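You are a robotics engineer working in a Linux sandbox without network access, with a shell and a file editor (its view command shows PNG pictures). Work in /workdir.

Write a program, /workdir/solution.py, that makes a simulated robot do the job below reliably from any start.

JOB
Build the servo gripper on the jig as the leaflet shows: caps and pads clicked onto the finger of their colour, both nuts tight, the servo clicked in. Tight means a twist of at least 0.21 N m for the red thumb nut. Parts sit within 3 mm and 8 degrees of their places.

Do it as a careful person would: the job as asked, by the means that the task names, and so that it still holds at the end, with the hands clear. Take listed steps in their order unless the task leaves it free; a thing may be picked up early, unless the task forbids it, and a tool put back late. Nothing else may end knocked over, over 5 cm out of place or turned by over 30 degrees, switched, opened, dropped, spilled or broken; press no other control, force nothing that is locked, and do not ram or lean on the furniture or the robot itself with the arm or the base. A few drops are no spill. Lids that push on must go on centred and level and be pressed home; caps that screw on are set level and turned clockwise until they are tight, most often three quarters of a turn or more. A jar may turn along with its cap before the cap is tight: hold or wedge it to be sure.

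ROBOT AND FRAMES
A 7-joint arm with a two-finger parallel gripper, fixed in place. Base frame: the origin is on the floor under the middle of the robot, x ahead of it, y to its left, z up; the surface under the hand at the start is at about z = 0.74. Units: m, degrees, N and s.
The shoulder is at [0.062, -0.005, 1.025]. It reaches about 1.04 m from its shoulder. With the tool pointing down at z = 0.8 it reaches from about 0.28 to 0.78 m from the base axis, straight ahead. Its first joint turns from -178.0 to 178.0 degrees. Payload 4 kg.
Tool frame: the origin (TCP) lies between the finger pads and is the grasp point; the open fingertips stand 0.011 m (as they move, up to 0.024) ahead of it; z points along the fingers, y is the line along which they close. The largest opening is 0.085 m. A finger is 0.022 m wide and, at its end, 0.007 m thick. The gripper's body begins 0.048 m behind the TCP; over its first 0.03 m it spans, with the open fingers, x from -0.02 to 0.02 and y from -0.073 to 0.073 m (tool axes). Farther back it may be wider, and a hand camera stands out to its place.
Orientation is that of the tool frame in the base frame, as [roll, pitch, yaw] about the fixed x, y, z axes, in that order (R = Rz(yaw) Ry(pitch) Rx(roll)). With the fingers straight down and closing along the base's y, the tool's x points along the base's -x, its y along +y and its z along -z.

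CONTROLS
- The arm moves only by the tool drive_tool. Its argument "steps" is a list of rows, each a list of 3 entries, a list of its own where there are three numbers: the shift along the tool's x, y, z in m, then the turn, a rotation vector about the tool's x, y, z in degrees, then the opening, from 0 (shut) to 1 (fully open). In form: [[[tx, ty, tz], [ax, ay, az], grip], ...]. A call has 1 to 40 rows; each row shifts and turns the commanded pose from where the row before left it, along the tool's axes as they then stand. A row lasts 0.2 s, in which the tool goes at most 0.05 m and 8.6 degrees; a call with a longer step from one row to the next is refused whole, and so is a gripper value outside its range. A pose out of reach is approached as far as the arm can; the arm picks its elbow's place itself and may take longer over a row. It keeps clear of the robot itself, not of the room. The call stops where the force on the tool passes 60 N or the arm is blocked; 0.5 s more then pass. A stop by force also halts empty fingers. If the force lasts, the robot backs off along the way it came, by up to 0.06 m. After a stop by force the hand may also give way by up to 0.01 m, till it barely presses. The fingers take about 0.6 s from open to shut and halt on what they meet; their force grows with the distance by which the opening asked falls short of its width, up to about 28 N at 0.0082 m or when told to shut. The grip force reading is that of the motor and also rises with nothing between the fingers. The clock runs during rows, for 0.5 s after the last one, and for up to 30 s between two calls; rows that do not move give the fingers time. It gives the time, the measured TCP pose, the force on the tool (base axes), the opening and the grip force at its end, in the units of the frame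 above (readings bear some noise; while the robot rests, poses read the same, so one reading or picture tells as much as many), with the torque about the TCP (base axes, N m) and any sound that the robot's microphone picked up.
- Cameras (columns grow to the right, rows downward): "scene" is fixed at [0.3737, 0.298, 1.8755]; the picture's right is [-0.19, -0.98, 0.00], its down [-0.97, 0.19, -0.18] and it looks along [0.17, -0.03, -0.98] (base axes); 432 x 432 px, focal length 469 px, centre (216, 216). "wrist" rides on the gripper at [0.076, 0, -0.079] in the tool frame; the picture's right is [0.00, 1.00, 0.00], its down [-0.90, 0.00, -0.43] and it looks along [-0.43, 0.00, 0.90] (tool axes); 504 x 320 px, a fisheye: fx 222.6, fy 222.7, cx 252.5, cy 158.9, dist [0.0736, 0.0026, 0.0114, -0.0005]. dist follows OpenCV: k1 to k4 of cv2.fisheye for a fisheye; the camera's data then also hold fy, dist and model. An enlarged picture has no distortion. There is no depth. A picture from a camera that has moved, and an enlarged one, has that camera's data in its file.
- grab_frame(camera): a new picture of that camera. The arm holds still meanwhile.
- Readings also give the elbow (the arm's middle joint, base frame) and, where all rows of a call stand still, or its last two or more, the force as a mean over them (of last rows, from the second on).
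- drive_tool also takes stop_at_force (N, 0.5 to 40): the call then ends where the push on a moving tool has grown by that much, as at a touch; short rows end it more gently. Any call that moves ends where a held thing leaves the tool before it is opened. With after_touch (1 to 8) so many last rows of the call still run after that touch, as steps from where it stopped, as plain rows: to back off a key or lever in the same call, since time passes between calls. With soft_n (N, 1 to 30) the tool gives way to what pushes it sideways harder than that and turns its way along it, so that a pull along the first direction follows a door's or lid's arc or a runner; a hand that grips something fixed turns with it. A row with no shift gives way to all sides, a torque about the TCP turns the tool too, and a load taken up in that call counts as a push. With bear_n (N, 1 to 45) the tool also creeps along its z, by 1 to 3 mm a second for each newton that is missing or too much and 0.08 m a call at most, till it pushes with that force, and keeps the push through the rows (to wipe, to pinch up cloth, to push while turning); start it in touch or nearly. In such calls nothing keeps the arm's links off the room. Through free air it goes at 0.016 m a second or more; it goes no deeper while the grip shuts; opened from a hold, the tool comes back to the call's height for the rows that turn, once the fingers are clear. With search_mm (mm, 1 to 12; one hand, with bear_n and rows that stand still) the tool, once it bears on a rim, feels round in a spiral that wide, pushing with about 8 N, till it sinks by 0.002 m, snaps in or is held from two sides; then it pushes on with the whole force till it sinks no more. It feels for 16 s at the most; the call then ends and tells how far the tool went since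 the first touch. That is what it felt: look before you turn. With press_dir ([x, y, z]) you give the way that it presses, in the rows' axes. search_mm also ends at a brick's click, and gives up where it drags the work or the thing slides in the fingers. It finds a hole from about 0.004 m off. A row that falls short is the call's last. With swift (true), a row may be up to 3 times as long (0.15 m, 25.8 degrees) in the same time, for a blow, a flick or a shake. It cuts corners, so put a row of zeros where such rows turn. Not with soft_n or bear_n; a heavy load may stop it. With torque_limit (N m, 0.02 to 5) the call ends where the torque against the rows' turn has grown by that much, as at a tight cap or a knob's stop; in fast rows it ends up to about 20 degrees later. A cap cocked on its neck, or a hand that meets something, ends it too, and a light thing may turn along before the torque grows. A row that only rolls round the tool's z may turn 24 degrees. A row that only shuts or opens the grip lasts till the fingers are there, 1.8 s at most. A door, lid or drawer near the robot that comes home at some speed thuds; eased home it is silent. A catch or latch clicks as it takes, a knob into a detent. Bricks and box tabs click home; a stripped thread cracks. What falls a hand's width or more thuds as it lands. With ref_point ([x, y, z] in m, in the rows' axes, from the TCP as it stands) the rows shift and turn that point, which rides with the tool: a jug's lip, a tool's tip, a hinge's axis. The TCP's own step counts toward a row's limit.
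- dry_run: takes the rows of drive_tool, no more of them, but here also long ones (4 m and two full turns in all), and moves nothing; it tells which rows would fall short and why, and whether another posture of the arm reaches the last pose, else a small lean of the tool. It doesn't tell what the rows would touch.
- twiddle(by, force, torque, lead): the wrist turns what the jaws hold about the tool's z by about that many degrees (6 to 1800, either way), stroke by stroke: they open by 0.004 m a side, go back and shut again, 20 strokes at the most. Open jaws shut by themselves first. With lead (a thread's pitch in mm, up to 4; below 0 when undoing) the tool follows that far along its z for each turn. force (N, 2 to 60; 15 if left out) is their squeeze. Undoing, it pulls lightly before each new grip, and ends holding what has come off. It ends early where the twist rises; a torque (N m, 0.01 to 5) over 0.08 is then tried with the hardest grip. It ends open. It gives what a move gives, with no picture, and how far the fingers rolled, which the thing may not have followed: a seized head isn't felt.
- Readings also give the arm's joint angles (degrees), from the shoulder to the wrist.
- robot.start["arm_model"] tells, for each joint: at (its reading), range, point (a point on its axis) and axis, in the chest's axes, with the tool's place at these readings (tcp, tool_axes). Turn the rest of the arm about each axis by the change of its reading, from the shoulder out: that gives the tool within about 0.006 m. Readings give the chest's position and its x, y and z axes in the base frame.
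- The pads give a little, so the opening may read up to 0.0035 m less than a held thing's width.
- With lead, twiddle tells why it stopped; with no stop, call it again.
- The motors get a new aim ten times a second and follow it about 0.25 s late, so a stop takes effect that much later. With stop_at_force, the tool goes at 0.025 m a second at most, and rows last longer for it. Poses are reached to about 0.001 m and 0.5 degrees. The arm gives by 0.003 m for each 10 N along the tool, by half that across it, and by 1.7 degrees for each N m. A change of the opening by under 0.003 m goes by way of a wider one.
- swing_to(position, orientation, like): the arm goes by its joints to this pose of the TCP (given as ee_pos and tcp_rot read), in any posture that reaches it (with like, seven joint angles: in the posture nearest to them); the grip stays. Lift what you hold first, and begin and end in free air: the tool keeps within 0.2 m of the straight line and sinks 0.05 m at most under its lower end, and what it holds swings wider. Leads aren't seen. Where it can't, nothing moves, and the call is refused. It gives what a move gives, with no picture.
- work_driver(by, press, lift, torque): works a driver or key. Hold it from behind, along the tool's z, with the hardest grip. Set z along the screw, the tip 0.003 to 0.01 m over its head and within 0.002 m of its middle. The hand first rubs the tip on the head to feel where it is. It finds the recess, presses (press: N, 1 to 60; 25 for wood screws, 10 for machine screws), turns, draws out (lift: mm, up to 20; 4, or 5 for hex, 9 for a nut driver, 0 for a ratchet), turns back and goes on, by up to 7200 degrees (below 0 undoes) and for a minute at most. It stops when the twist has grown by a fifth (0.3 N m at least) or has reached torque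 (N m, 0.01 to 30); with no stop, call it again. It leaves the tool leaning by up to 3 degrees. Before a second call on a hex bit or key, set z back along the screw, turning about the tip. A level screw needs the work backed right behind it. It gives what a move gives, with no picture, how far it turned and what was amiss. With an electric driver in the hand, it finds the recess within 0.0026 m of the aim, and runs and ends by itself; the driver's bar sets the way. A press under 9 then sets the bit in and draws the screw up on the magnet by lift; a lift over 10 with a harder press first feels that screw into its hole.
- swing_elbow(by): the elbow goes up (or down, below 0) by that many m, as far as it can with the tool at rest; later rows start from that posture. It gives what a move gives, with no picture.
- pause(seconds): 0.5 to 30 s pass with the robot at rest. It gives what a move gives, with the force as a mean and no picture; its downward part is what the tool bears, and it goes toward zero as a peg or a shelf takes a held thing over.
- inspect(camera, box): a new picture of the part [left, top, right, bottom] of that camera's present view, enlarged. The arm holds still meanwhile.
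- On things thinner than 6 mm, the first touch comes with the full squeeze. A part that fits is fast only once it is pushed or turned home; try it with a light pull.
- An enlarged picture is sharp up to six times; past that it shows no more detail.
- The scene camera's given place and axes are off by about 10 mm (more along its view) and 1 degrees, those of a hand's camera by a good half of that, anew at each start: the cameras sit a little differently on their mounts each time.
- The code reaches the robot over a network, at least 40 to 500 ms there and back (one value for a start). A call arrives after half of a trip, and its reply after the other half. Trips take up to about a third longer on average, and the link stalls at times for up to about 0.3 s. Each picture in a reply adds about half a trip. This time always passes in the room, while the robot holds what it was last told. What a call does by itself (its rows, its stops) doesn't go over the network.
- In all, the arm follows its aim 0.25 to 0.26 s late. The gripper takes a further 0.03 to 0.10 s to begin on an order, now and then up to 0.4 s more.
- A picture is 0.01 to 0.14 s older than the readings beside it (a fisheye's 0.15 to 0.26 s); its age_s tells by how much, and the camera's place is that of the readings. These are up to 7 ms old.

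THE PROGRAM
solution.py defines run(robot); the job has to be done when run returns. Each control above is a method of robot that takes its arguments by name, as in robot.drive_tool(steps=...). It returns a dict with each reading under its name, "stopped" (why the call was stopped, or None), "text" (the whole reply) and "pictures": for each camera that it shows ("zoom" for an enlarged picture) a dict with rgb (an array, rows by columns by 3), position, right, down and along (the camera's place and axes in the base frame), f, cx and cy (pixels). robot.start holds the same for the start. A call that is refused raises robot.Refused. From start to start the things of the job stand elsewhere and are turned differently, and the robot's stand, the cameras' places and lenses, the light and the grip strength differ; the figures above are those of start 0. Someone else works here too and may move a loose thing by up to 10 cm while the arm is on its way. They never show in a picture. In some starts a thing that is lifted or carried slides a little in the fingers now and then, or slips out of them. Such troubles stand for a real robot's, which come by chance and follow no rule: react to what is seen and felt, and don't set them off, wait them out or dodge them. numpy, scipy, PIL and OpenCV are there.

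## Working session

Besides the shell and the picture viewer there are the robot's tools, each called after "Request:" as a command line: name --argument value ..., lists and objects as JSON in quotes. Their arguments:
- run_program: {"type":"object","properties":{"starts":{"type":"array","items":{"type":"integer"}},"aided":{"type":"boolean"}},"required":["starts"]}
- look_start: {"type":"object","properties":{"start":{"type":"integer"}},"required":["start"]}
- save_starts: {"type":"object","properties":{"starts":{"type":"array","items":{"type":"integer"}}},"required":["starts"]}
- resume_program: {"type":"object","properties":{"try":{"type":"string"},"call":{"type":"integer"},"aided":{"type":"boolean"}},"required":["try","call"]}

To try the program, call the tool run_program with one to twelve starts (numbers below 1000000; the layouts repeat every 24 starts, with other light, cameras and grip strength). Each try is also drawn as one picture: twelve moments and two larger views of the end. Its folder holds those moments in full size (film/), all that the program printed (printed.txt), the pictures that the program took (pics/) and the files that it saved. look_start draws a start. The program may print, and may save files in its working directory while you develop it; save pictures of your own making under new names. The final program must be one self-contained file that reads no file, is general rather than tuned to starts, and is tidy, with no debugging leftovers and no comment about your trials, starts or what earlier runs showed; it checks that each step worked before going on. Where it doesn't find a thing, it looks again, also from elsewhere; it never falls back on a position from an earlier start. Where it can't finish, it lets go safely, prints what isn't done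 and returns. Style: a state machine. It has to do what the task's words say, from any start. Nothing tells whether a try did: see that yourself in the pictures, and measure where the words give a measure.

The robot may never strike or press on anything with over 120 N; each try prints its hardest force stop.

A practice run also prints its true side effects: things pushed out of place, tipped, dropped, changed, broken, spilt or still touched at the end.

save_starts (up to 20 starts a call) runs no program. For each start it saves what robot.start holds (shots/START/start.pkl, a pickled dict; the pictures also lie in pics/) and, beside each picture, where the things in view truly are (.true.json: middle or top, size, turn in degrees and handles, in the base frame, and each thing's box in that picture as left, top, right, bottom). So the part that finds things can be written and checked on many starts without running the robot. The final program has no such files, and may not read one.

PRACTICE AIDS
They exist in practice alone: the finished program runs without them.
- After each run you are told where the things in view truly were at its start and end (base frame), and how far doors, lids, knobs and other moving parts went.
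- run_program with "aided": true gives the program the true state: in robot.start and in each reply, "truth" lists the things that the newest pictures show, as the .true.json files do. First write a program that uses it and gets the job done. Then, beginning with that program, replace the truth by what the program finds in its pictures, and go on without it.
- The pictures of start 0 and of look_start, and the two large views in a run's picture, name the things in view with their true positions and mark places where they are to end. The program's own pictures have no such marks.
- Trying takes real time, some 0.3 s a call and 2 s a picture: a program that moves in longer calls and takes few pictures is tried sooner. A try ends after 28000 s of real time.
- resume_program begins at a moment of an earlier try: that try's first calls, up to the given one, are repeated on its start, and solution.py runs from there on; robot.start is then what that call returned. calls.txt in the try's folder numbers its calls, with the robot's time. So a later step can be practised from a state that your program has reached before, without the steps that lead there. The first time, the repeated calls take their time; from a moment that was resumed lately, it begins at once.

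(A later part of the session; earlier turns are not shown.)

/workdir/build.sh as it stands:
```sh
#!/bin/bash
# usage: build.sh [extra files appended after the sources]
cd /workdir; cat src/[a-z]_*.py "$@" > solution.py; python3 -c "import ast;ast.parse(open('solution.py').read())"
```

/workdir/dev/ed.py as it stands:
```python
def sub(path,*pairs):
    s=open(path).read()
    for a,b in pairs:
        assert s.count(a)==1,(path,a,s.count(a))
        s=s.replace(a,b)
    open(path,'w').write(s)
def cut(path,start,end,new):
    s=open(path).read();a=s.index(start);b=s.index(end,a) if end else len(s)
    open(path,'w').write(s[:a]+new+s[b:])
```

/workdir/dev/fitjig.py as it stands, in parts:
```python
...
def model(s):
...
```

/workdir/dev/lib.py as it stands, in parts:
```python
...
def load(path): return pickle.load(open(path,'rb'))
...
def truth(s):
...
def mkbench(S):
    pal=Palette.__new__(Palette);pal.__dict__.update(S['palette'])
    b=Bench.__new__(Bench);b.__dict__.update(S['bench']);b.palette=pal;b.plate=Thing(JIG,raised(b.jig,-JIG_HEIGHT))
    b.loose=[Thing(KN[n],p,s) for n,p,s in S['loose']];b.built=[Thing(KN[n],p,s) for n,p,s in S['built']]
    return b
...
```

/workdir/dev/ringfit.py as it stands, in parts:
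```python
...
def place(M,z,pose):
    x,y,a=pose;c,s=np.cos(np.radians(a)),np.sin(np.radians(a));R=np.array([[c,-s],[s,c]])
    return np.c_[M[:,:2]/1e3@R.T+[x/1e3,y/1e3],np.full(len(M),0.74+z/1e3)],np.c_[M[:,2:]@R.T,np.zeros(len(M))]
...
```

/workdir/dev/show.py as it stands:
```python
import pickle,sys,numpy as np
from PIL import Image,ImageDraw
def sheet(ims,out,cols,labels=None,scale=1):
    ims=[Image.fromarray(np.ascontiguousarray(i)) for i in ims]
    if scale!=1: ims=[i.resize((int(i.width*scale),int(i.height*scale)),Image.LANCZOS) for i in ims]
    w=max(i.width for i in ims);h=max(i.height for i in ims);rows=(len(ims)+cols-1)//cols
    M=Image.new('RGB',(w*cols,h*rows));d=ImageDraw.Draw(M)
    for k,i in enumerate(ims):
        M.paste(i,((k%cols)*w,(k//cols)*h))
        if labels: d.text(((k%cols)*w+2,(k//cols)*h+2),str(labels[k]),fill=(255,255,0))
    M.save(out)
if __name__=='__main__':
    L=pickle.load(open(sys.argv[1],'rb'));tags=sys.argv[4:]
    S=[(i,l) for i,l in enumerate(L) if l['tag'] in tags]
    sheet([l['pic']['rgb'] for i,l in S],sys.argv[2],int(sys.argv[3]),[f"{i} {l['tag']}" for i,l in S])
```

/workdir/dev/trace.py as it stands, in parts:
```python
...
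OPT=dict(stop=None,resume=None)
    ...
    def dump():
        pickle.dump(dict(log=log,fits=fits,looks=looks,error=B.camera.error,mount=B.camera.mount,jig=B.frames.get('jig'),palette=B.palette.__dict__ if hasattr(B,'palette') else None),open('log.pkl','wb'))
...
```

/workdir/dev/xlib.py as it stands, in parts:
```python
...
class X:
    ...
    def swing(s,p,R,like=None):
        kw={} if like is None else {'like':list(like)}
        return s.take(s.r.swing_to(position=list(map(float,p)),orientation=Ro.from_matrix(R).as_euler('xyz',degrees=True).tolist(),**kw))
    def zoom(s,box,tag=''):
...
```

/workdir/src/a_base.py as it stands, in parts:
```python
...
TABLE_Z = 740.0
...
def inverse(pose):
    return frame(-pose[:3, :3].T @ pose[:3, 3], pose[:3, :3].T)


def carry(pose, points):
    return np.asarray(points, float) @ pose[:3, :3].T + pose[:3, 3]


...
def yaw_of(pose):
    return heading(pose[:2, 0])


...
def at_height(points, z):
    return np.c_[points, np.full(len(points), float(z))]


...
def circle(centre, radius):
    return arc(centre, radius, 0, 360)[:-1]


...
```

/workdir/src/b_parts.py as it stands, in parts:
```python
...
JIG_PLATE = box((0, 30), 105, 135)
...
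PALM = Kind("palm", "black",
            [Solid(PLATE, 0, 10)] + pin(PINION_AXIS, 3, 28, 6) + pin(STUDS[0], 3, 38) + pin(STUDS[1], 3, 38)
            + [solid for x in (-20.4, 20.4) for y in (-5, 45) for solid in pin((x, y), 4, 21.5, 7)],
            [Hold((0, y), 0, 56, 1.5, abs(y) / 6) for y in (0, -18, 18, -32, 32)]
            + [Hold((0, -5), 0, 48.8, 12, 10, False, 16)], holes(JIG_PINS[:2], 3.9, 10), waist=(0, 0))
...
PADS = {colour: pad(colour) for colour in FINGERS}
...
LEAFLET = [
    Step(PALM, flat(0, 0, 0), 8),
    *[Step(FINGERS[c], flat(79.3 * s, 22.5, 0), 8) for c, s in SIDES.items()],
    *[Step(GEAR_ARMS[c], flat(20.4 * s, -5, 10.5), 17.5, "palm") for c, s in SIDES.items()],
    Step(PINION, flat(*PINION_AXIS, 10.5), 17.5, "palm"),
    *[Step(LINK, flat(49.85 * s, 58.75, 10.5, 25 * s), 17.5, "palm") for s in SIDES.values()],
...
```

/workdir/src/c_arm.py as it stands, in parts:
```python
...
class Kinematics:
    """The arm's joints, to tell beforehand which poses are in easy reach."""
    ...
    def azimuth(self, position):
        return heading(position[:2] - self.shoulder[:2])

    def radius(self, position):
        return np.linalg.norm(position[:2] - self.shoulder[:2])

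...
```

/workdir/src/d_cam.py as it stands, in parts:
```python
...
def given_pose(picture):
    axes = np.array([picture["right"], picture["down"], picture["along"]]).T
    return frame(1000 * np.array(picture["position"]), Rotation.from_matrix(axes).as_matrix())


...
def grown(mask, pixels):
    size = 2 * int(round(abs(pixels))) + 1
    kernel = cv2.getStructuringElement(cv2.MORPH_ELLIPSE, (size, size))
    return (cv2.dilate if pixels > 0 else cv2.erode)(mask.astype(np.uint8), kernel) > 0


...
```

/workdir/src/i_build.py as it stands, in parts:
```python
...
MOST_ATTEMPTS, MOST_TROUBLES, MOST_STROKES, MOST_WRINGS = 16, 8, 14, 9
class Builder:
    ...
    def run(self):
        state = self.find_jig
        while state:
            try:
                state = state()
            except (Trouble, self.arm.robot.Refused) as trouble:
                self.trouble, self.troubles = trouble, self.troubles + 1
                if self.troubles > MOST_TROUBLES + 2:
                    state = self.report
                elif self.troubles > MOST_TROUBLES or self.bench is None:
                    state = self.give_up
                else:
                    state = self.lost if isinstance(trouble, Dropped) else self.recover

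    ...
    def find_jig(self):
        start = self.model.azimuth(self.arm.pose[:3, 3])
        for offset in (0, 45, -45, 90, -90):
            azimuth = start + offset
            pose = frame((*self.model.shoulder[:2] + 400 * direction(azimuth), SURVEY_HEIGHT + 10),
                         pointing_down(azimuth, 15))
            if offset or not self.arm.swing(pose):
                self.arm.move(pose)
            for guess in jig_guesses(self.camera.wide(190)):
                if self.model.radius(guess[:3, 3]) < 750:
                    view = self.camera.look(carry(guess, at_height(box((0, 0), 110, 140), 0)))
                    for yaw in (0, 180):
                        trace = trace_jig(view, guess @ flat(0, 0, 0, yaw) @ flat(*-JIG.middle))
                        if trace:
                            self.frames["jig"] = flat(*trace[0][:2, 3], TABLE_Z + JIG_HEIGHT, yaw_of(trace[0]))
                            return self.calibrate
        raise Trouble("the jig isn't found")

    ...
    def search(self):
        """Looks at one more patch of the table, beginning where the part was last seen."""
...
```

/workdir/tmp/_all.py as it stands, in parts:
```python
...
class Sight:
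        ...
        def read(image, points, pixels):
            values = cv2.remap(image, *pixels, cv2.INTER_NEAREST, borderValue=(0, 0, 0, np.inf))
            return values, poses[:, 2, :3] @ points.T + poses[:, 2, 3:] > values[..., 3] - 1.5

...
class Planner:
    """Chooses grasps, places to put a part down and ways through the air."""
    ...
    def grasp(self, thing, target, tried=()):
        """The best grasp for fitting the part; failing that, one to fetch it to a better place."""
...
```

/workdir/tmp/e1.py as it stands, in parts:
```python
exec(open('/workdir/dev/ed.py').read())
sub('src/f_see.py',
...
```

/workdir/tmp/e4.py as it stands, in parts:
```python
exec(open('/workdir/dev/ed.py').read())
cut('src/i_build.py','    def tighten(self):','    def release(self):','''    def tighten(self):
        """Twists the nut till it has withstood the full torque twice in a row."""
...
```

View /workdir/runs/030_start13/film.png

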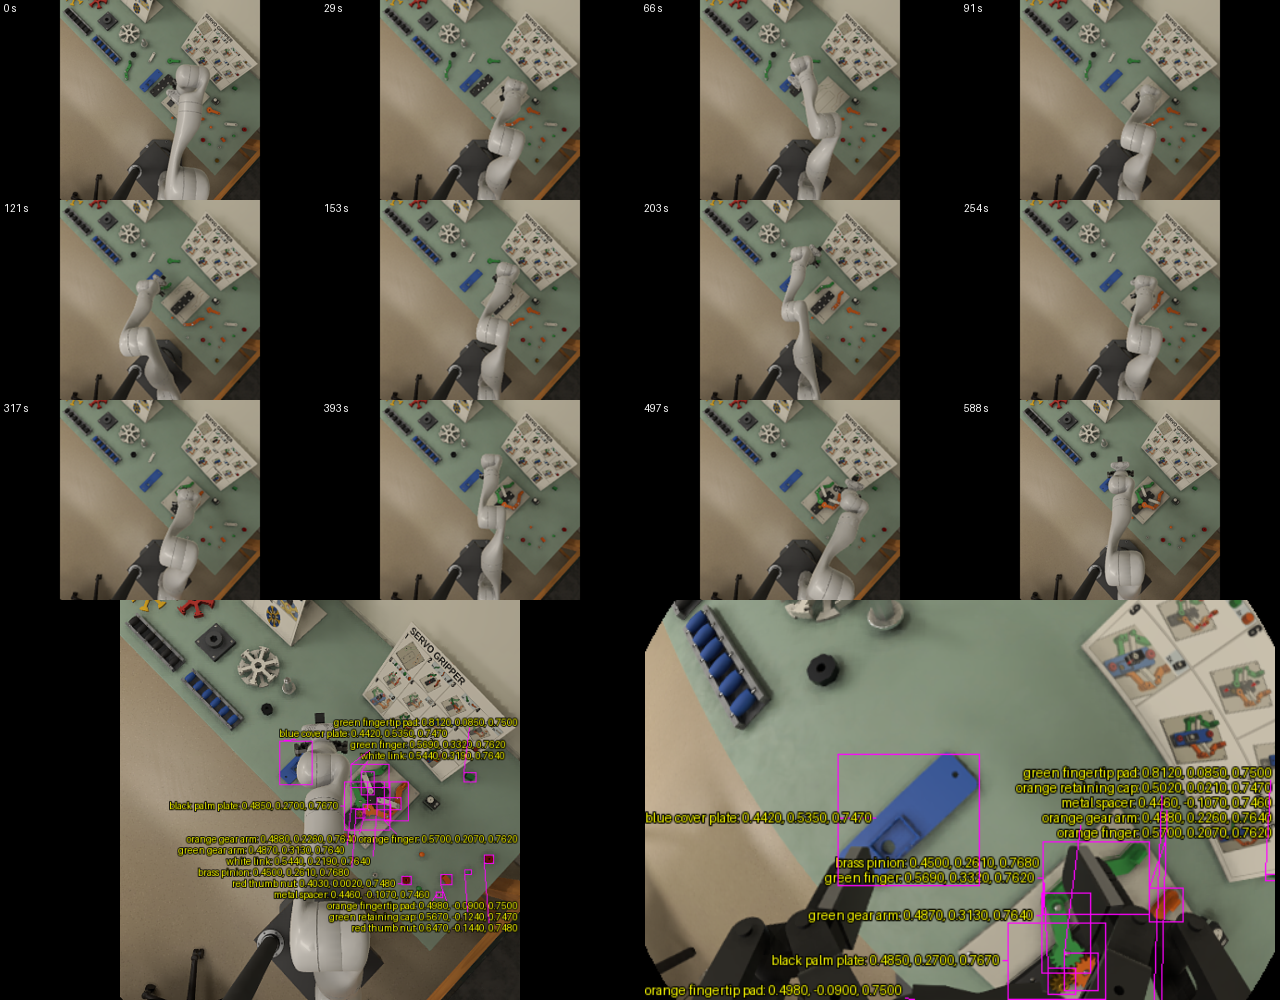

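```bash
cd /workdir && cat src/g_bench.py && sed -n 1,172p src/f_see.py && python3 - <<'EOF'
import cv2,numpy as np
ims=[cv2.imread(f'runs/030_start15/pics/{n}.png') for n in ('000_scene','003_zoom','004_zoom','010_zoom','011_zoom','014_zoom')]
out=[]
for im in ims:
    s=430/max(im.shape[:2]);im=cv2.resize(im,None,fx=s,fy=s,interpolation=cv2.INTER_AREA);c=np.zeros((430,430,3),np.uint8);c[:im.shape[0],:im.shape[1]]=im[:430,:430];out.append(c)
cv2.imwrite('tmp/a.png',np.vstack([np.hstack(out[:3]),np.hstack(out[3:])]))
EOF
```

```text
# ---------------------------------------------------------------- what stands on the table

LEAFLET_WIDTH, LEAFLET_LENGTH, LEAFLET_SLOPE = 425.0, 300.0, 60.0
MAP_CELL = 5.0
LOW_CLUTTER, TALL_CLUTTER = 25.0, 130.0


class Bench:
    """The jig with what is built on it, the loose parts, the leaflet and whatever else is in the way."""

    def __init__(self, jig, palette, views):
        self.jig, self.palette = jig, palette
        self.plate = Thing(JIG, raised(jig, -JIG_HEIGHT))
        self.loose, self.built = [], []
        across, away = np.meshgrid(np.arange(-700, 600, MAP_CELL), np.arange(-300, 500, MAP_CELL))
        self.places = carry(self.plate.pose, np.dstack([across, away, 0 * away]))
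        sights = [(view, palette.sort(view)) for view in views]
        table = np.any([self.charted(view, grown(grown(masks["table"], -4), 4)) for view, masks in sights], 0)
        pale = np.any([self.charted(view, masks["white"] & ~view.hand(6) & ~grown(self.plate.mask(view), 3))
                       for view, masks in sights], 0)
        self.board = self.find_leaflet(np.where(table, -1.0, 1.0 * pale))
        _, labels, stats, _ = cv2.connectedComponentsWithStats(table.astype(np.uint8))
        hull = cv2.convexHull(cv2.findNonZero(np.uint8(labels == 1 + np.argmax(stats[1:, cv2.CC_STAT_AREA]))))[:, 0]
        self.edge = self.places[hull[:, 1], hull[:, 0], :2].astype(np.float32)
        self.clutter = grown(cv2.fillConvexPoly(np.zeros(table.shape, np.uint8), hull, 1), -3)
        self.clutter &= np.any([self.charted(view, ~view.hand(6)) for view in views], 0)
        for view in views:
            self.take_in(view)

    def charted(self, view, mask):
        return view.sample(mask.astype(np.float32), view.project(self.places)) > 0.5

    def find_leaflet(self, paleness):
        """Points on the leaflet's face, from the straight foot that it has on the table behind the jig."""
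        cells = lattice(*[np.arange(-55, 56)] * 2)[:, ::-1] * MAP_CELL
        behind = carry(inverse(self.jig), self.places)[..., 1] > JIG_PLATE[:, 1].max()
        best = (0, None)
        for yaw in range(-40, 41, 2):
            x, y = (cells @ turn(0, 0, yaw)[:2, :2]).T
            beside = np.abs(x) - LEAFLET_WIDTH / 2
            weights = (np.abs(y) < 15) * (beside < 25) * np.where((y > 0) & (beside < 0), 1.0, -1.0)
            score = cv2.filter2D(paleness, -1, weights.reshape(111, 111), borderType=cv2.BORDER_CONSTANT) * behind
            if score.max() > best[0]:
                best = (score.max(), flat(*self.places.reshape(-1, 3)[score.argmax()], yaw_of(self.jig) + yaw))
        if best[1] is None:
            raise Trouble("the leaflet isn't found")
        x, up = lattice(np.linspace(-1, 1, 89) * (LEAFLET_WIDTH / 2 + 6), np.linspace(0, LEAFLET_LENGTH, 41)).T
        return carry(best[1], np.c_[x, up[:, None] * direction(LEAFLET_SLOPE)] - (0, 3, 0))

    def take_in(self, view):
        """Brings the list of loose parts up to date with a picture, and returns the parts that it shows."""
        masks = self.palette.sort(view)
        known = grown(self.plate.mask(view), 2) | view.paint([self.board], 2)
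        seen = ~view.hand(6) & ~(known & (masks["white"] | masks["black"]))
        for thing in self.built:
            seen &= ~thing.mask(view)
        for thing in list(self.loose):
            shape = thing.mask(view)
            whole = view.holds(view.project(carry(thing.pose, thing.kind.cloud))).mean() > 0.7
            if whole and (shape & seen & masks["table"]).sum() > (0.9 if thing.kind is SPACER else 0.6) * shape.sum():
                self.loose.remove(thing)
        found = [thing for thing in find_things(view, masks, seen)
                 if self.on_table(thing.centre[None], -5) and self.enter(thing)]
        for thing in self.loose:
            known |= thing.mask(view)
        bare = grown(grown(masks["table"], -3), 3) | grown(known, 8)
        self.clutter &= ~self.charted(view, bare & ~view.hand(6))
        return found

    def enter(self, thing):
        """Lists a part unless a likelier one has its place."""
        rivals = [other for other in self.loose if thing.overlaps(other)]
        if any(other.rank > thing.rank + (0.15 if other.kind is thing.kind else 0) for other in rivals):
            return False
        self.loose = [other for other in self.loose if other not in rivals] + [thing]
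        return True

    @property
    def things(self):
        return [self.plate] + self.built + self.loose

    def obstacles(self, but=None, clutter=LOW_CLUTTER):
        """Points on the top of all that stands on the table. clutter: the height taken for unknown things."""
        things = [thing for thing in self.things if thing is not but]
        unknown = self.places[grown(grown(self.clutter, -1), 1)] + (0, 0, clutter)
        return np.vstack([self.board, unknown] + [carry(thing.pose, thing.kind.cloud) for thing in things])

    def terrain(self, reach):
        """The map of the greatest height within so many cells."""
        points = self.obstacles(clutter=TALL_CLUTTER)
        heights = np.full(self.clutter.shape, TABLE_Z)
        np.maximum.at(heights, self.indices(points), points[:, 2])
        return ndimage.maximum_filter(heights, 2 * reach + 1)

    def on_table(self, points, margin):
        return all(cv2.pointPolygonTest(self.edge, (float(x), float(y)), True) > margin for x, y in points[:, :2])

    def indices(self, points):
        """The rows and the columns of the map at which these points lie."""
        cells = np.rint((points - self.places[0, 0]) @ self.plate.pose[:3, 1::-1] / MAP_CELL).astype(int)
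        return tuple(np.clip(cells[..., k], 0, self.clutter.shape[k] - 1) for k in (0, 1))

    def was_bare(self, points):
        """Whether these points lie on the table, clear of the things that are not part of the job."""
        corners = np.column_stack(self.indices(at_height(self.edge, 0))[::-1]).astype(np.int32)
        top = cv2.fillConvexPoly(np.zeros(self.clutter.shape, np.uint8), corners, 1)
        return (grown(top, -1) & ~grown(grown(self.clutter, -1), 5))[self.indices(points)]


# ---------------------------------------------------------------- finding parts by colour and shape

HUES = {"red": (-22, 25), "orange": (-62, -22), "brass": (-100, -62), "green": (-170, -115), "blue": (95, 150)}


@dataclass(eq=False)
class Thing:
    """A part and where it was last seen."""
    kind: Kind
    pose: np.ndarray
    score: float = 1.0

    @property
    def centre(self):
        return carry(self.pose, self.kind.middle)

    @property
    def core(self):
        return carry(self.pose, self.kind.core)

    @property
    def rank(self):
        """Of two parts seen in one place, the larger is the likelier: the other may be a piece of it."""
        return self.score + 0.004 * min(self.kind.radius, 75)

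    def overlaps(self, other):
        small, large = sorted((self, other), key=lambda thing: thing.kind.radius)
        points = carry(inverse(large.pose) @ small.pose, small.kind.cloud)
        return (large.kind.top(points) > 0).mean() > 0.15

    def mask(self, view):
        image = np.zeros(view.shape, np.uint8)
        for solid in self.kind.solids:
            for z in np.linspace(solid.low, solid.high, 2 + int((solid.high - solid.low) / 3)):
                pixels = view.project(carry(self.pose, at_height(solid.outline, z)))
                cv2.fillPoly(image, [np.clip(np.rint(pixels), -20000, 20000).astype(np.int32)], 1)
        return image > 0


def tints(view, blur):
    """Red and blue against green, and the brightness, all as logarithms."""
    level = np.log(cv2.GaussianBlur(view.rgb, (0, 0), blur) + 6)
    return level[..., ::2] - level[..., 1:2], level.mean(2)


class Palette:
    """Sorts pixels by colour, with the jig as the standard of white."""

    def __init__(self, view, jig):
        tint, level = tints(view, 1.5)
        hand = view.hand(10)
        zones = [view.paint([carry(jig, at_height(box((0, 30), 105 + d, 135 + d), 0))]) & ~hand for d in (-6, 15, 50)]
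        self.white = np.median(tint[zones[0]], 0)
        around = zones[2] & ~zones[1] & (np.abs((tint - self.white).mean(2) + 0.1) < 0.06)
        self.table = np.median(tint[around], 0) - self.white
        self.level = np.median(level[around])

    def sort(self, view):
        tint, level = tints(view, 0.8)
        tint -= self.white
        hue = np.degrees(np.arctan2(tint[..., 1], tint[..., 0]))
        strength = np.linalg.norm(tint, axis=2)
        masks = {name: (hue > low) & (hue <= high) & (strength > (0.42 if name == "green" else 0.33))
                 for name, (low, high) in HUES.items()}
        share = tint @ self.table / (self.table @ self.table)
        aside = np.linalg.norm(tint - share[..., None] * self.table, axis=2)
        table = (share > 0.55) & (aside < 0.09) & ~masks["green"]
        if table.mean() > 0.05:
            self.level = np.median(level[table])
        grey = (strength < 0.3) & ~(table & (level > self.level - 0.9))
        masks["black"] = grey & (level < self.level - 0.45)
        masks["white"] = grey & ~masks["black"] & (share < 0.55) & (aside < 0.09)
        masks["table"] = table & ~masks["black"]
        return masks


def silhouette(kind, pose, eye, cell, size):
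    """The outline that a part hides of the table, seen from the eye, on a grid round its middle."""
    image = np.zeros((size, size), np.uint8)
    centre = carry(pose, kind.middle)[:2]
    for solid in kind.solids if kind is not SPACER else [Solid(SPACER.outline, 12, 12)]:
        if solid.colour != "":
            for z in np.linspace(solid.low, solid.high, 2 + int((solid.high - solid.low) / 4)):
                points = carry(pose, at_height(solid.outline, z))
                ground = eye[:2] + (points[:, :2] - eye[:2]) * ((eye[2] - pose[2, 3]) / (eye[2] - points[:, 2:]))
                cv2.fillPoly(image, [np.rint(16 * ((ground - centre) / cell + size // 2)).astype(np.int32)], 1, shift=4)
    return image


def match_shape(view, kind, mask, seen, spot, reach):
    """The pose within reach of a spot on the table at which the part best fills the mask, and how well."""
    cell = float(np.clip(kind.radius / 20, 0.7, 2.0))
    slope = np.linalg.norm(spot[:2] - view.eye[:2]) / (view.eye[2] - spot[2] - kind.height)
    half, span = int((1.1 * kind.radius + slope * kind.height + 5) / cell), int(reach / cell) + 1
    steps = cell * np.arange(-half - span, half + span + 1)
    pixels = view.project(np.dstack([*np.meshgrid(steps, steps), np.zeros((len(steps),) * 2)]) + spot)
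    known = view.sample(seen.astype(np.float32), pixels)
    filled = view.sample((mask & seen).astype(np.float32), pixels)

    def at(yaw):
        pose = flat(*spot, yaw) @ flat(*-kind.middle)
        shape = silhouette(kind, pose, view.eye, cell, 2 * half + 1)
        ring = grown(shape, 4 / cell) & ~grown(shape, 1)
        inside, shown, outside = (cv2.matchTemplate(image, zone.astype(np.float32), cv2.TM_CCORR) / zone.sum()
                                  for image, zone in ((filled, shape), (known, shape), (filled, ring)))
        score = inside + 0.3 * (1 - shown) - outside
        row, column = np.unravel_index(score.argmax(), score.shape)
        return score.max(), yaw, flat(cell * (column - span), cell * (row - span), 0) @ pose

    if kind.period < 90:
        return at(0)[::2]
    stride = 8 if kind.radius > 30 else 15
    best = max(map(at, np.arange(0, kind.period, stride)), key=lambda found: found[0])
    yaws = best[1] + lattice(np.arange(0, kind.period, 180), stride * np.linspace(-0.5, 0.5, 5)).sum(1)
    return max(map(at, yaws), key=lambda found: found[0])[::2]


def blobs_like(view, masks, seen, kind):
    """Patches of the part's colour and roughly its size that the table surrounds: mask, patch and its spot."""
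    mask = masks[kind.colour] & seen
    if kind.colour == "black":
        mask |= masks["white"] & seen
    elif kind in FINGERS.values():
        gap = min(15, 9 * view.focal / (view.eye[2] - TABLE_Z))
        mask |= grown(grown(mask, gap), -gap) & ~masks["table"] & seen
    _, labels, stats, middles = cv2.connectedComponentsWithStats(mask.astype(np.uint8))
    area = cv2.contourArea(kind.outline.astype(np.float32))
    for label in np.flatnonzero(stats[1:, cv2.CC_STAT_AREA] > 25) + 1:
        spot = np.r_[view.ground(middles[label], TABLE_Z + kind.height / 2)[0, :2], TABLE_Z]
        scale, blob = view.scale(spot), labels == label
        if scale < 0.35 or not 0.35 < (blob & masks[kind.colour]).sum() / scale ** 2 / area < 5:
            continue
        near = grown(blob, min(2 * scale, 4))
        border = grown(near, min(4 * scale, 10)) & ~near & seen
        cut = near[[0, -1]].any() or near[:, [0, -1]].any() or (near & view.hand(6)).any()
        if (border & masks["table"]).sum() > 0.3 * border.sum() and not (cut and kind.radius < 40):
            yield mask, blob, spot


def with_horn(view, masks, thing):
    """The servo, turned so that its white horn is where the picture has it; None if it has none."""
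    horn = SERVO.solids[-1]
    poses = [thing.pose, thing.pose @ flat(0, 0, 0, 180)]
    points = along(horn.outline, horn.high, 2)[0] * (0.6, 1, 1)
    shares = [view.pick(masks["white"], view.project(carry(pose, points))).mean() for pose in poses]
    return Thing(SERVO, poses[np.argmax(shares)], thing.score + 0.1) if max(shares) > 0.5 else None


def find_things(view, masks, seen):
    """The parts that stand on the table, as far as the picture shows them."""
    found = []
    for kind in KINDS:
        for mask, blob, spot in blobs_like(view, masks, seen, kind):
            score, pose = match_shape(view, kind, mask, seen, spot, 6 + 0.4 * kind.radius)
            thing = Thing(kind, pose, score)
            thing = with_horn(view, masks, thing) if kind is SERVO else thing
            if thing and thing.score > 0.68:
                found.append((thing, blob))
    things, taken = [], np.zeros(view.shape, bool)
    for thing, blob in sorted(found, key=lambda pair: -pair[0].rank):
        shape = thing.mask(view)
        if (shape & taken).sum() < 0.4 * shape.sum():
            things.append(thing)
            taken |= grown(shape, 2)
    return things


# ---------------------------------------------------------------- measuring a part by its edges

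ON_TABLE = (5, 5, 0.01, 0.01, 0.01, 5)
```

View /workdir/tmp/a.png

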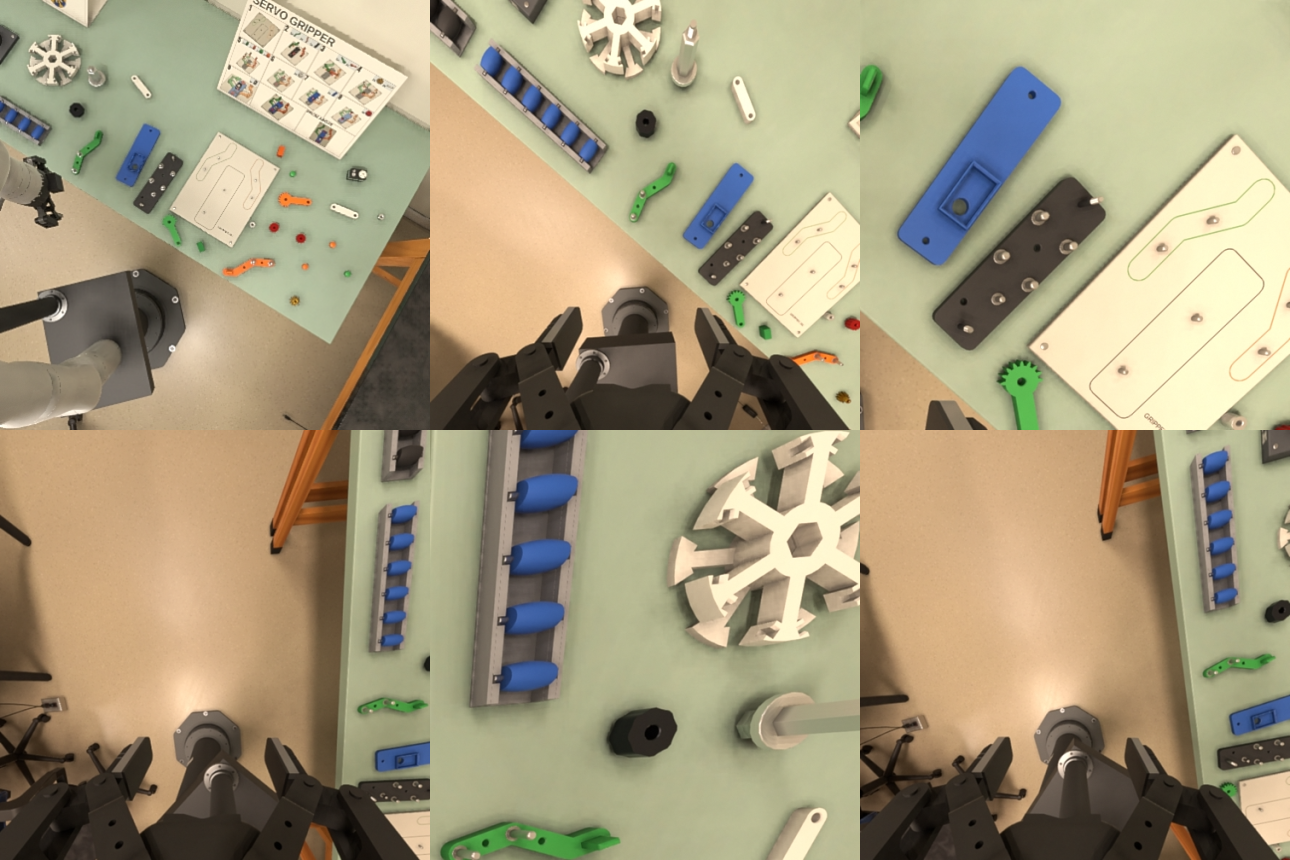

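```bash
cd /workdir && python3 - <<'EOF'
import cv2,numpy as np,glob,json
P=np.array([0.812,0.085,0.75]);out=[]
for f in sorted(glob.glob('runs/030_start13/pics/*_zoom.json')):
    j=json.load(open(f));d=P-np.array(j['position']);z=d@j['along']
    if z<=0: continue
    u=j['cx']+j['f']*(d@j['right'])/z;v=j['cy']+j['f']*(d@j['down'])/z
    im=cv2.imread(f.replace('.json','.png'))
    if 0<u<im.shape[1] and 0<v<im.shape[0]:
        print(f[-13:],int(u),int(v),im.shape,round(np.linalg.norm(d),3))
        cv2.circle(im,(int(u),int(v)),40,(255,0,255),2)
        s=430/max(im.shape[:2]);im=cv2.resize(im,None,fx=s,fy=s,interpolation=cv2.INTER_AREA);c=np.zeros((430,430,3),np.uint8);c[:im.shape[0],:im.shape[1]]=im[:430,:430];cv2.putText(c,f[-13:-10],(5,20),0,0.7,(255,255,255),2);out.append(c)
out=(out+[out[0]*0]*6)[:6]
cv2.imwrite('tmp/a.png',np.vstack([np.hstack(out[:3]),np.hstack(out[3:])]))
EOF
```

```text
003_zoom.json 479 176 (504, 504, 3) 0.582
027_zoom.json 424 212 (504, 504, 3) 0.474
044_zoom.json 178 164 (504, 504, 3) 0.437
323_zoom.json 288 144 (504, 504, 3) 0.357
326_zoom.json 60 160 (504, 504, 3) 0.385
330_zoom.json 483 237 (504, 504, 3) 0.396
```

View /workdir/tmp/a.png

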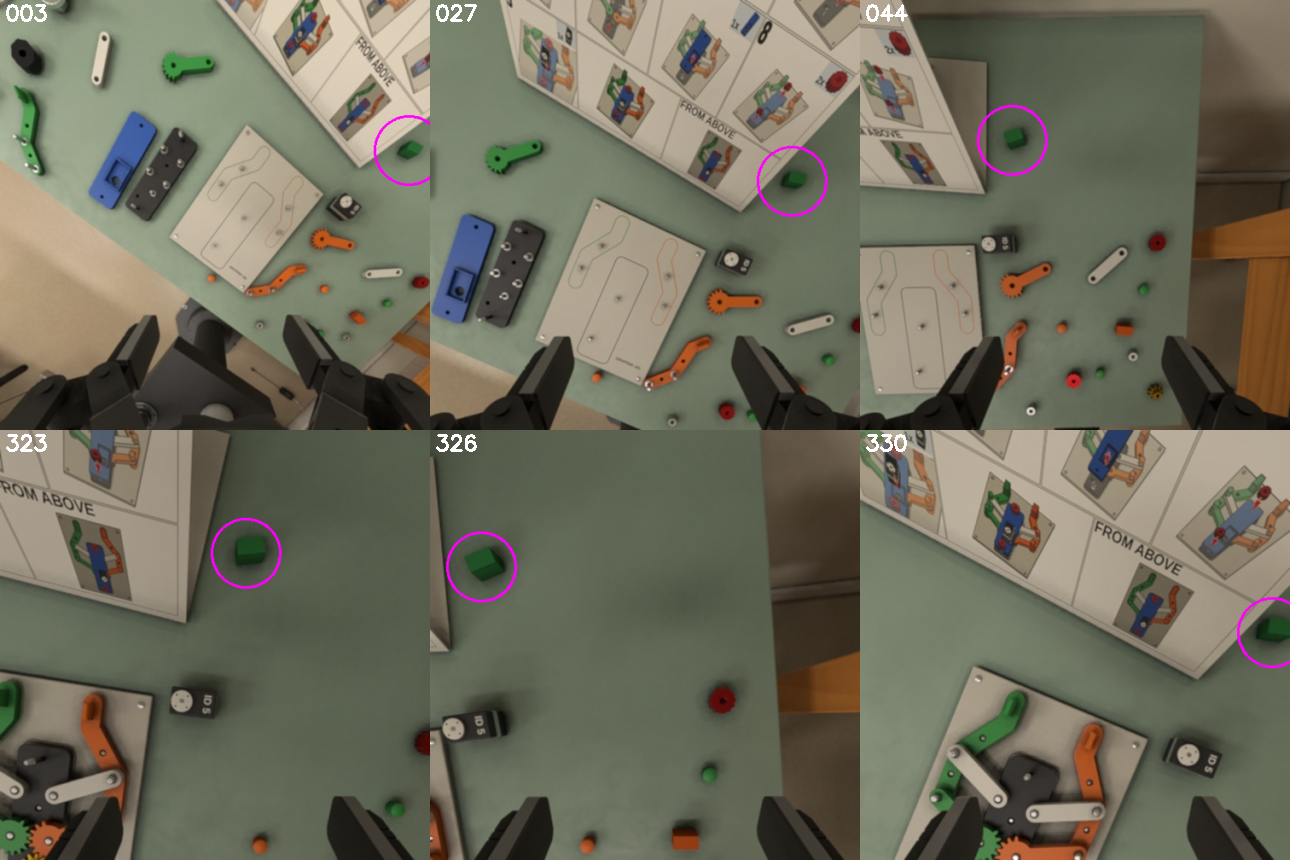

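Request:
save_starts --starts '[12,13,14,15,16,17,18,19]'

```text
shots/12: start.pkl, pics/000_scene.true.json, pics/000_wrist.true.json
shots/13: start.pkl, pics/000_scene.true.json, pics/000_wrist.true.json
shots/14: start.pkl, pics/000_scene.true.json, pics/000_wrist.true.json
shots/15: start.pkl, pics/000_scene.true.json, pics/000_wrist.true.json
shots/16: start.pkl, pics/000_scene.true.json, pics/000_wrist.true.json
shots/17: start.pkl, pics/000_scene.true.json, pics/000_wrist.true.json
shots/18: start.pkl, pics/000_scene.true.json, pics/000_wrist.true.json
shots/19: start.pkl, pics/000_scene.true.json, pics/000_wrist.true.json
```

```bash
cd /workdir && cat > tmp/t.py <<'EOF'
exec(open('/workdir/dev/lib.py').read())
import os
for s in sorted(map(int,os.listdir('shots'))):
    if s>23: continue
    st=pickle.load(open(f'shots/{s}/start.pkl','rb'));m=Kinematics(st);p=st['pictures']['scene']
    e=1000*np.array(p['position']);a=np.array(p['along']);g=e+a*(740-e[2])/a[2]
    names=set()
    for c in ('scene','wrist'):
        for t in json.load(open(f'/workdir/shots/{s}/pics/000_{c}.true.json'))['things']: names.add(t['name'])
    palm=[p for k,p in truth(s) if k is PALM][0]
    print(s,'hand az %.0f r %.0f z %.0f'%(m.azimuth(1000*np.array(st['ee_pos'])),m.radius(1000*np.array(st['ee_pos'])),1000*st['ee_pos'][2]),'scene az %.0f r %.0f'%(m.azimuth(g),m.radius(g)),'palm az %.0f'%m.azimuth(palm[:3,3]),'rot',st['tcp_rot'])
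EOF
python3 tmp/t.py
```

```text
0 hand az -4 r 483 z 988 scene az 27 r 576 palm az 36 rot [180.0, 0.0, -180.0]
1 hand az 8 r 443 z 1036 scene az 52 r 423 palm az 72 rot [-180.0, 0.0, -180.0]
2 hand az 44 r 381 z 982 scene az 26 r 547 palm az 48 rot [180.0, 0.0, 180.0]
3 hand az 96 r 466 z 993 scene az 56 r 535 palm az 71 rot [180.0, 0.0, -180.0]
4 hand az 57 r 425 z 1028 scene az 33 r 472 palm az 60 rot [180.0, 0.0, -180.0]
5 hand az 21 r 420 z 1016 scene az 59 r 481 palm az 75 rot [180.0, 0.1, 180.0]
6 hand az 27 r 489 z 997 scene az 38 r 543 palm az 55 rot [-180.0, 0.0, -180.0]
7 hand az 73 r 438 z 1070 scene az 54 r 520 palm az 72 rot [-180.0, 0.0, 180.0]
8 hand az 53 r 504 z 980 scene az 33 r 559 palm az 61 rot [-180.0, 0.0, -180.0]
9 hand az -6 r 433 z 1014 scene az 41 r 506 palm az 57 rot [-180.0, 0.0, -179.9]
10 hand az 52 r 420 z 987 scene az 7 r 473 palm az 43 rot [180.0, 0.0, 180.0]
11 hand az 31 r 492 z 1040 scene az 47 r 444 palm az 65 rot [-180.0, 0.0, -180.0]
12 hand az 57 r 425 z 1028 scene az 35 r 466 palm az 48 rot [-180.0, 0.0, 180.0]
13 hand az 37 r 495 z 1061 scene az 48 r 504 palm az 48 rot [-180.0, 0.0, 179.9]
14 hand az 25 r 465 z 1039 scene az 48 r 495 palm az 60 rot [-180.0, 0.0, 180.0]
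15 hand az 85 r 409 z 1001 scene az 39 r 487 palm az 60 rot [180.0, 0.0, -180.0]
16 hand az 16 r 402 z 1035 scene az 56 r 414 palm az 65 rot [180.0, 0.0, -180.0]
17 hand az 56 r 424 z 993 scene az 31 r 508 palm az 37 rot [-180.0, 0.0, -180.0]
18 hand az 93 r 441 z 1001 scene az 56 r 465 palm az 69 rot [180.0, 0.0, 180.0]
19 hand az 39 r 496 z 1051 scene az 59 r 556 palm az 70 rot [180.0, 0.0, -180.0]
```

```bash
cd /workdir && python3 - <<'EOF'
exec(open('dev/ed.py').read())
p='src/i_build.py'
sub(p,('''        start = self.model.azimuth(self.arm.pose[:3, 3])
        for offset in (0, 45, -45, 90, -90):
''','''        """Sweeps the hand camera round the arm's base, beginning where the scene camera looks."""
        along, eye = given_pose(self.arm.robot.start["pictures"]["scene"])[:3, 2:].T
        start = self.model.azimuth(eye + along * (TABLE_Z - eye[2]) / along[2])
        for offset in (0, 30, 60, 90, 50, 15, -20, -50, -80, -40):
'''),
('''                elif self.troubles > MOST_TROUBLES or self.bench is None:
                    state = self.give_up
''','''                elif self.troubles > MOST_TROUBLES:
                    state = self.give_up
                elif self.bench is None:
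                    state = self.find_jig if self.troubles < 3 else self.give_up
'''))
s=open(p).read().replace('along, eye = given','sight, eye = given').replace('eye + along * (TABLE_Z - eye[2]) / along[2]','eye + sight * (TABLE_Z - eye[2]) / sight[2]');open(p,'w').write(s)
EOF
cat > dev/opt.py <<'EOF'
STATES='find_jig calibrate survey search look_round examine rescue unwind choose approach pick park carry_over align insert click screw tighten prove release check finish lost recover give_up'.split()
OPT.update(chars=0,stop=0)
EOF
./build.sh dev/trace.py
```

```text
(no output)
```

Request:
run_program --starts '[13,15,12,18]'

```text
start 13: the program ran to its end; ended at 51 s after 37 calls; force stops 0; side effects: none; picture: runs/032_start13/film.png
truly, at the start (base frame, m): black palm plate middle [0.469, 0.457, 0.759], turned -91.0 degrees; orange finger middle [0.447, 0.124, 0.754], turned -133.0 degrees; orange gear arm middle [0.587, 0.082, 0.745], turned -90.0 degrees; white link middle [0.611, -0.061, 0.745], turned 131.0 degrees; green finger middle [0.379, 0.703, 0.754], turned -38.0 degrees; green gear arm middle [0.658, 0.526, 0.745], turned 157.0 degrees; white link middle [0.566, 0.653, 0.745], turned -163.0 degrees; brass pinion middle [0.372, -0.152, 0.749], turned 65.0 degrees; blue cover plate middle [0.442, 0.535, 0.747], turned -88.0 degrees; metal spacer middle [0.446, -0.107, 0.746], turned 1.0 degrees; metal spacer middle [0.342, 0.084, 0.746], turned 167.0 degrees; orange retaining cap middle [0.502, 0.021, 0.747], turned 138.0 degrees; orange retaining cap middle [0.363, 0.246, 0.747], turned 134.0 degrees; orange fingertip pad middle [0.498, -0.09, 0.75], turned -7.0 degrees; green retaining cap middle [0.413,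 -0.048, 0.747], turned 14.0 degrees; green retaining cap middle [0.567, -0.124, 0.747], turned 165.0 degrees
truly, at the end (base frame, m): black palm plate middle [0.469, 0.457, 0.759], turned -91.0 degrees; orange finger middle [0.447, 0.124, 0.754], turned -133.0 degrees; orange gear arm middle [0.587, 0.082, 0.745], turned -90.0 degrees; white link middle [0.611, -0.061, 0.745], turned 131.0 degrees; green finger middle [0.379, 0.703, 0.754], turned -38.0 degrees; green gear arm middle [0.658, 0.526, 0.745], turned 157.0 degrees; white link middle [0.566, 0.653, 0.745], turned -163.0 degrees; brass pinion middle [0.372, -0.152, 0.749], turned 65.0 degrees; blue cover plate middle [0.442, 0.535, 0.747], turned -88.0 degrees; metal spacer middle [0.446, -0.107, 0.746], turned 1.0 degrees; metal spacer middle [0.342, 0.084, 0.746], turned 167.0 degrees; orange retaining cap middle [0.502, 0.021, 0.747], turned 138.0 degrees; orange fingertip pad middle [0.498, -0.09, 0.75], turned -7.0 degrees; green retaining cap middle [0.413, -0.048, 0.747], turned 14.0 degrees; green retaining cap middle [0.567, -0.124, 0.747], turned 165.0 degrees; green fingertip pad middle [0.812, 0.085, 0.75], turned -165.0 degrees
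    find_jig calibrate survey
    0 palm @37:
END done 0 calls 37 pics 13 real 54

start 15: the program ran to its end; ended at 49 s after 37 calls; force stops 0; side effects: none; picture: runs/032_start15/film.png
truly, at the start (base frame, m): black palm plate middle [0.309, 0.439, 0.759], turned -47.0 degrees; orange finger middle [0.503, 0.144, 0.754], turned 72.0 degrees; orange gear arm middle [0.675, 0.296, 0.745], turned -45.0 degrees; white link middle [0.811, 0.236, 0.745], turned -36.0 degrees; green finger middle [0.127, 0.574, 0.754], turned -28.0 degrees; green gear arm middle [0.321, 0.298, 0.745], turned 125.0 degrees; white link middle [0.322, 0.733, 0.745], turned 115.0 degrees; brass pinion middle [0.606, 0.024, 0.749], turned 140.0 degrees; blue cover plate middle [0.269, 0.534, 0.747], turned -39.0 degrees; metal spacer middle [0.909, 0.195, 0.746], turned -115.0 degrees; orange retaining cap middle [0.752, 0.151, 0.747], turned 43.0 degrees; orange retaining cap middle [0.659, 0.109, 0.747], turned 134.0 degrees; orange fingertip pad middle [0.675, 0.447, 0.75], turned 150.0 degrees; green retaining cap middle [0.771, 0.061, 0.747], turned 10.0 degrees; green retaining cap middle [0.693, 0.376, 0.747], turned -118.0 degrees; green fingertip pad middle [0.385, 0.232, 0.75], turned -171.0 degrees
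truly, at the end (base frame, m): black palm plate middle [0.309, 0.439, 0.759], turned -47.0 degrees; orange finger middle [0.503, 0.144, 0.754], turned 72.0 degrees; orange gear arm middle [0.675, 0.296, 0.745], turned -45.0 degrees; white link middle [0.811, 0.236, 0.745], turned -36.0 degrees; green finger middle [0.127, 0.574, 0.754], turned -28.0 degrees; green gear arm middle [0.321, 0.298, 0.745], turned 125.0 degrees; white link middle [0.322, 0.733, 0.745], turned 115.0 degrees; brass pinion middle [0.606, 0.024, 0.749], turned 140.0 degrees; blue cover plate middle [0.269, 0.534, 0.747], turned -39.0 degrees; metal spacer middle [0.909, 0.195, 0.746], turned -115.0 degrees; metal spacer middle [0.543, 0.259, 0.746], turned 145.0 degrees; orange retaining cap middle [0.752, 0.151, 0.747], turned 43.0 degrees; orange retaining cap middle [0.659, 0.109, 0.747], turned 134.0 degrees; orange fingertip pad middle [0.675, 0.447, 0.75], turned 150.0 degrees; green retaining cap middle [0.771, 0.061, 0.747], turned 10.0 degrees; green retaining cap middle [0.693, 0.376, 0.747], turned -118.0 degrees
    find_jig calibrate survey
    0 palm @37:
END done 0 calls 37 pics 13 real 49

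start 12: the program ran to its end; ended at 71 s after 37 calls; force stops 0; side effects: none; picture: runs/032_start12/film.png
truly, at the start (base frame, m): black palm plate middle [0.392, 0.374, 0.759], turned -86.0 degrees; orange finger middle [0.359, 0.029, 0.754], turned -94.0 degrees; orange gear arm middle [0.548, 0.021, 0.745], turned -72.0 degrees; white link middle [0.343, -0.229, 0.745], turned -173.0 degrees; green finger middle [0.421, 0.612, 0.754], turned 58.0 degrees; green gear arm middle [0.581, 0.452, 0.745], turned -108.0 degrees; white link middle [0.645, 0.584, 0.745], turned 140.0 degrees; brass pinion middle [0.282, 0.103, 0.749], turned 141.0 degrees; blue cover plate middle [0.361, 0.489, 0.747], turned -97.0 degrees; metal spacer middle [0.392, -0.041, 0.746], turned -157.0 degrees; metal spacer middle [0.335, 0.098, 0.746], turned -103.0 degrees; orange retaining cap middle [0.468, 0.063, 0.747], turned 59.0 degrees; orange retaining cap middle [0.498, -0.111, 0.747], turned 143.0 degrees; orange fingertip pad middle [0.421, -0.175, 0.75], turned -19.0 degrees; green retaining cap middle [0.665, -0.032, 0.747], turned 32.0 degrees; green retaining cap middle [0.319, -0.108, 0.747], turned 141.0 degrees
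truly, at the end (base frame, m): black palm plate middle [0.392, 0.374, 0.759], turned -86.0 degrees; orange finger middle [0.359, 0.029, 0.754], turned -94.0 degrees; orange gear arm middle [0.548, 0.021, 0.745], turned -72.0 degrees; white link middle [0.343, -0.229, 0.745], turned -173.0 degrees; green finger middle [0.421, 0.612, 0.754], turned 58.0 degrees; green gear arm middle [0.581, 0.452, 0.745], turned -108.0 degrees; white link middle [0.645, 0.584, 0.745], turned 140.0 degrees; brass pinion middle [0.282, 0.103, 0.749], turned 141.0 degrees; blue cover plate middle [0.361, 0.489, 0.747], turned -97.0 degrees; metal spacer middle [0.392, -0.041, 0.746], turned -157.0 degrees; metal spacer middle [0.335, 0.098, 0.746], turned -103.0 degrees; orange retaining cap middle [0.468, 0.063, 0.747], turned 59.0 degrees; orange retaining cap middle [0.498, -0.111, 0.747], turned 143.0 degrees; orange fingertip pad middle [0.421, -0.175, 0.75], turned -19.0 degrees; green retaining cap middle [0.665, -0.032, 0.747], turned 32.0 degrees; green retaining cap middle [0.319, -0.108, 0.747], turned 141.0 degrees
    find_jig calibrate survey
    0 palm @37:
END done 0 calls 37 pics 13 real 61

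start 18: the program ran to its end; ended at 49 s after 37 calls; force stops 0; side effects: none; picture: runs/032_start18/film.png
truly, at the start (base frame, m): black palm plate middle [0.257, 0.521, 0.759], turned -35.0 degrees; orange finger middle [0.516, 0.208, 0.754], turned -63.0 degrees; orange gear arm middle [0.652, 0.269, 0.745], turned -134.0 degrees; white link middle [0.786, 0.402, 0.745], turned -162.0 degrees; green finger middle [0.06, 0.643, 0.754], turned 53.0 degrees; green gear arm middle [0.336, 0.696, 0.745], turned -2.0 degrees; white link middle [0.225, 0.765, 0.745], turned -123.0 degrees; brass pinion middle [0.63, 0.444, 0.749], turned 28.0 degrees; blue cover plate middle [0.18, 0.576, 0.747], turned -45.0 degrees; metal spacer middle [0.429, 0.255, 0.746], turned 154.0 degrees; metal spacer middle [0.805, 0.258, 0.746], turned 32.0 degrees; orange retaining cap middle [0.607, 0.368, 0.747], turned -44.0 degrees; orange retaining cap middle [0.685, 0.209, 0.747], turned -55.0 degrees; orange fingertip pad middle [0.561, 0.334, 0.75], turned 160.0 degrees; green retaining cap middle [0.415, 0.159, 0.747], turned -51.0 degrees; green retaining cap middle [0.337, 0.302, 0.747], turned -49.0 degrees
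truly, at the end (base frame, m): black palm plate middle [0.257, 0.521, 0.759], turned -35.0 degrees; orange finger middle [0.516, 0.208, 0.754], turned -63.0 degrees; orange gear arm middle [0.652, 0.269, 0.745], turned -134.0 degrees; white link middle [0.786, 0.402, 0.745], turned -162.0 degrees; green finger middle [0.06, 0.643, 0.754], turned 53.0 degrees; green gear arm middle [0.336, 0.696, 0.745], turned -2.0 degrees; white link middle [0.225, 0.765, 0.745], turned -123.0 degrees; brass pinion middle [0.63, 0.444, 0.749], turned 28.0 degrees; blue cover plate middle [0.18, 0.576, 0.747], turned -45.0 degrees; metal spacer middle [0.429, 0.255, 0.746], turned 154.0 degrees; metal spacer middle [0.805, 0.258, 0.746], turned 32.0 degrees; orange retaining cap middle [0.607, 0.368, 0.747], turned -44.0 degrees; orange retaining cap middle [0.685, 0.209, 0.747], turned -55.0 degrees; orange fingertip pad middle [0.561, 0.334, 0.75], turned 160.0 degrees; green retaining cap middle [0.415, 0.159, 0.747], turned -51.0 degrees; green retaining cap middle [0.337, 0.302, 0.747], turned -49.0 degrees
    find_jig calibrate survey
    0 palm @37:
END done 0 calls 37 pics 13 real 56
```

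```bash
cd /workdir && cat > tmp/t.py <<'EOF'
exec(open('/workdir/dev/lib.py').read())
import os,re
snaps={}
for f in sorted(glob.glob('runs/0[12-9]*_start*/snap*.pkl')):
    s=int(re.search(r'start(\d+)',f).group(1))%24
    try: S=load(f)
    except Exception: continue
    if len(S.get('built',[1]))==0 and 'model' in S: snaps[s]=f
print(snaps);pickle.dump(snaps,open('tmp/snaps.pkl','wb'))
im=np.full((800,1300,3),255,np.uint8);P=lambda p:(int(p[0]+700),int(500-p[1]))
for s,f in snaps.items():
    S=load(f);b=mkbench(S);J=inverse(b.jig)
    cv2.polylines(im,[np.array([P(p) for p in carry(J,at_height(b.edge,0))])],True,(200,220,200))
    bd=carry(J,b.board);cv2.polylines(im,[cv2.convexHull(np.array([P(p) for p in bd]))],True,(200,150,150))
    for p in carry(J,b.places[grown(grown(b.clutter,-1),1)]): cv2.circle(im,P(p),1,(180,180,180),-1)
for s,f in snaps.items():
    S=load(f);b=mkbench(S);J=inverse(b.jig)
    for t in b.loose: cv2.polylines(im,[np.array([P(p) for p in carry(J@t.pose,at_height(t.kind.outline,0))])],True,(0,0,255) if t.kind.radius<30 else (255,0,0))
cv2.polylines(im,[np.array([P(p) for p in JIG_PLATE])],True,(0,0,0));cv2.imwrite('tmp/a.png',im)
S=load(snaps[13]);b=mkbench(S);m=Kinematics.__new__(Kinematics);m.__dict__.update(S['model']);pl=Planner(m,b)
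t=[t for t in b.loose if t.kind is PADS['green']];print([(x.centre,yaw_of(x.pose),x.score) for x in t],m.span,m.hand_length)
t0=time.time();print(pl.grasp(t[0],b.jig@LEAFLET[1].place@LEAFLET[8].place),time.time()-t0)
bd=carry(inverse(b.jig),b.board);print(bd[-41],bd[-1],carry(inverse(b.jig),t[0].centre),carry(inverse(b.jig),m.shoulder))
EOF
python3 tmp/t.py
```

```text
{0: 'runs/028_start72/snap14.pkl', 1: 'runs/029_start73/snap14.pkl', 2: 'runs/029_start50/snap14.pkl', 3: 'runs/023_start75/snap14.pkl', 4: 'runs/029_start76/snap14.pkl', 5: 'runs/015_start29/snap0.pkl', 6: 'runs/015_start30/snap0.pkl', 10: 'runs/022_start58/snap14.pkl', 11: 'runs/023_start83/snap14.pkl', 7: 'runs/029_start79/snap14.pkl', 8: 'runs/022_start56/snap14.pkl', 9: 'runs/027_start57/snap14.pkl', 12: 'runs/032_start12/snap0.pkl', 13: 'runs/032_start13/snap0.pkl', 15: 'runs/032_start15/snap0.pkl', 18: 'runs/032_start18/snap0.pkl'}
[(array([812.06802901,  84.64757559, 740.        ]), np.float64(15.000000000000002), np.float64(0.9374351027184707))] [np.float64(287.02951638554146), np.float64(721.9696460475515)] 309.50006462035924
None 4.451857805252075
[136.98944875 239.17696509  -8.        ] [152.66871824 388.3552494  251.80762114] [184.83426137 326.71227694  -8.        ] [ 268.12280494 -425.53271181  276.8       ]
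```

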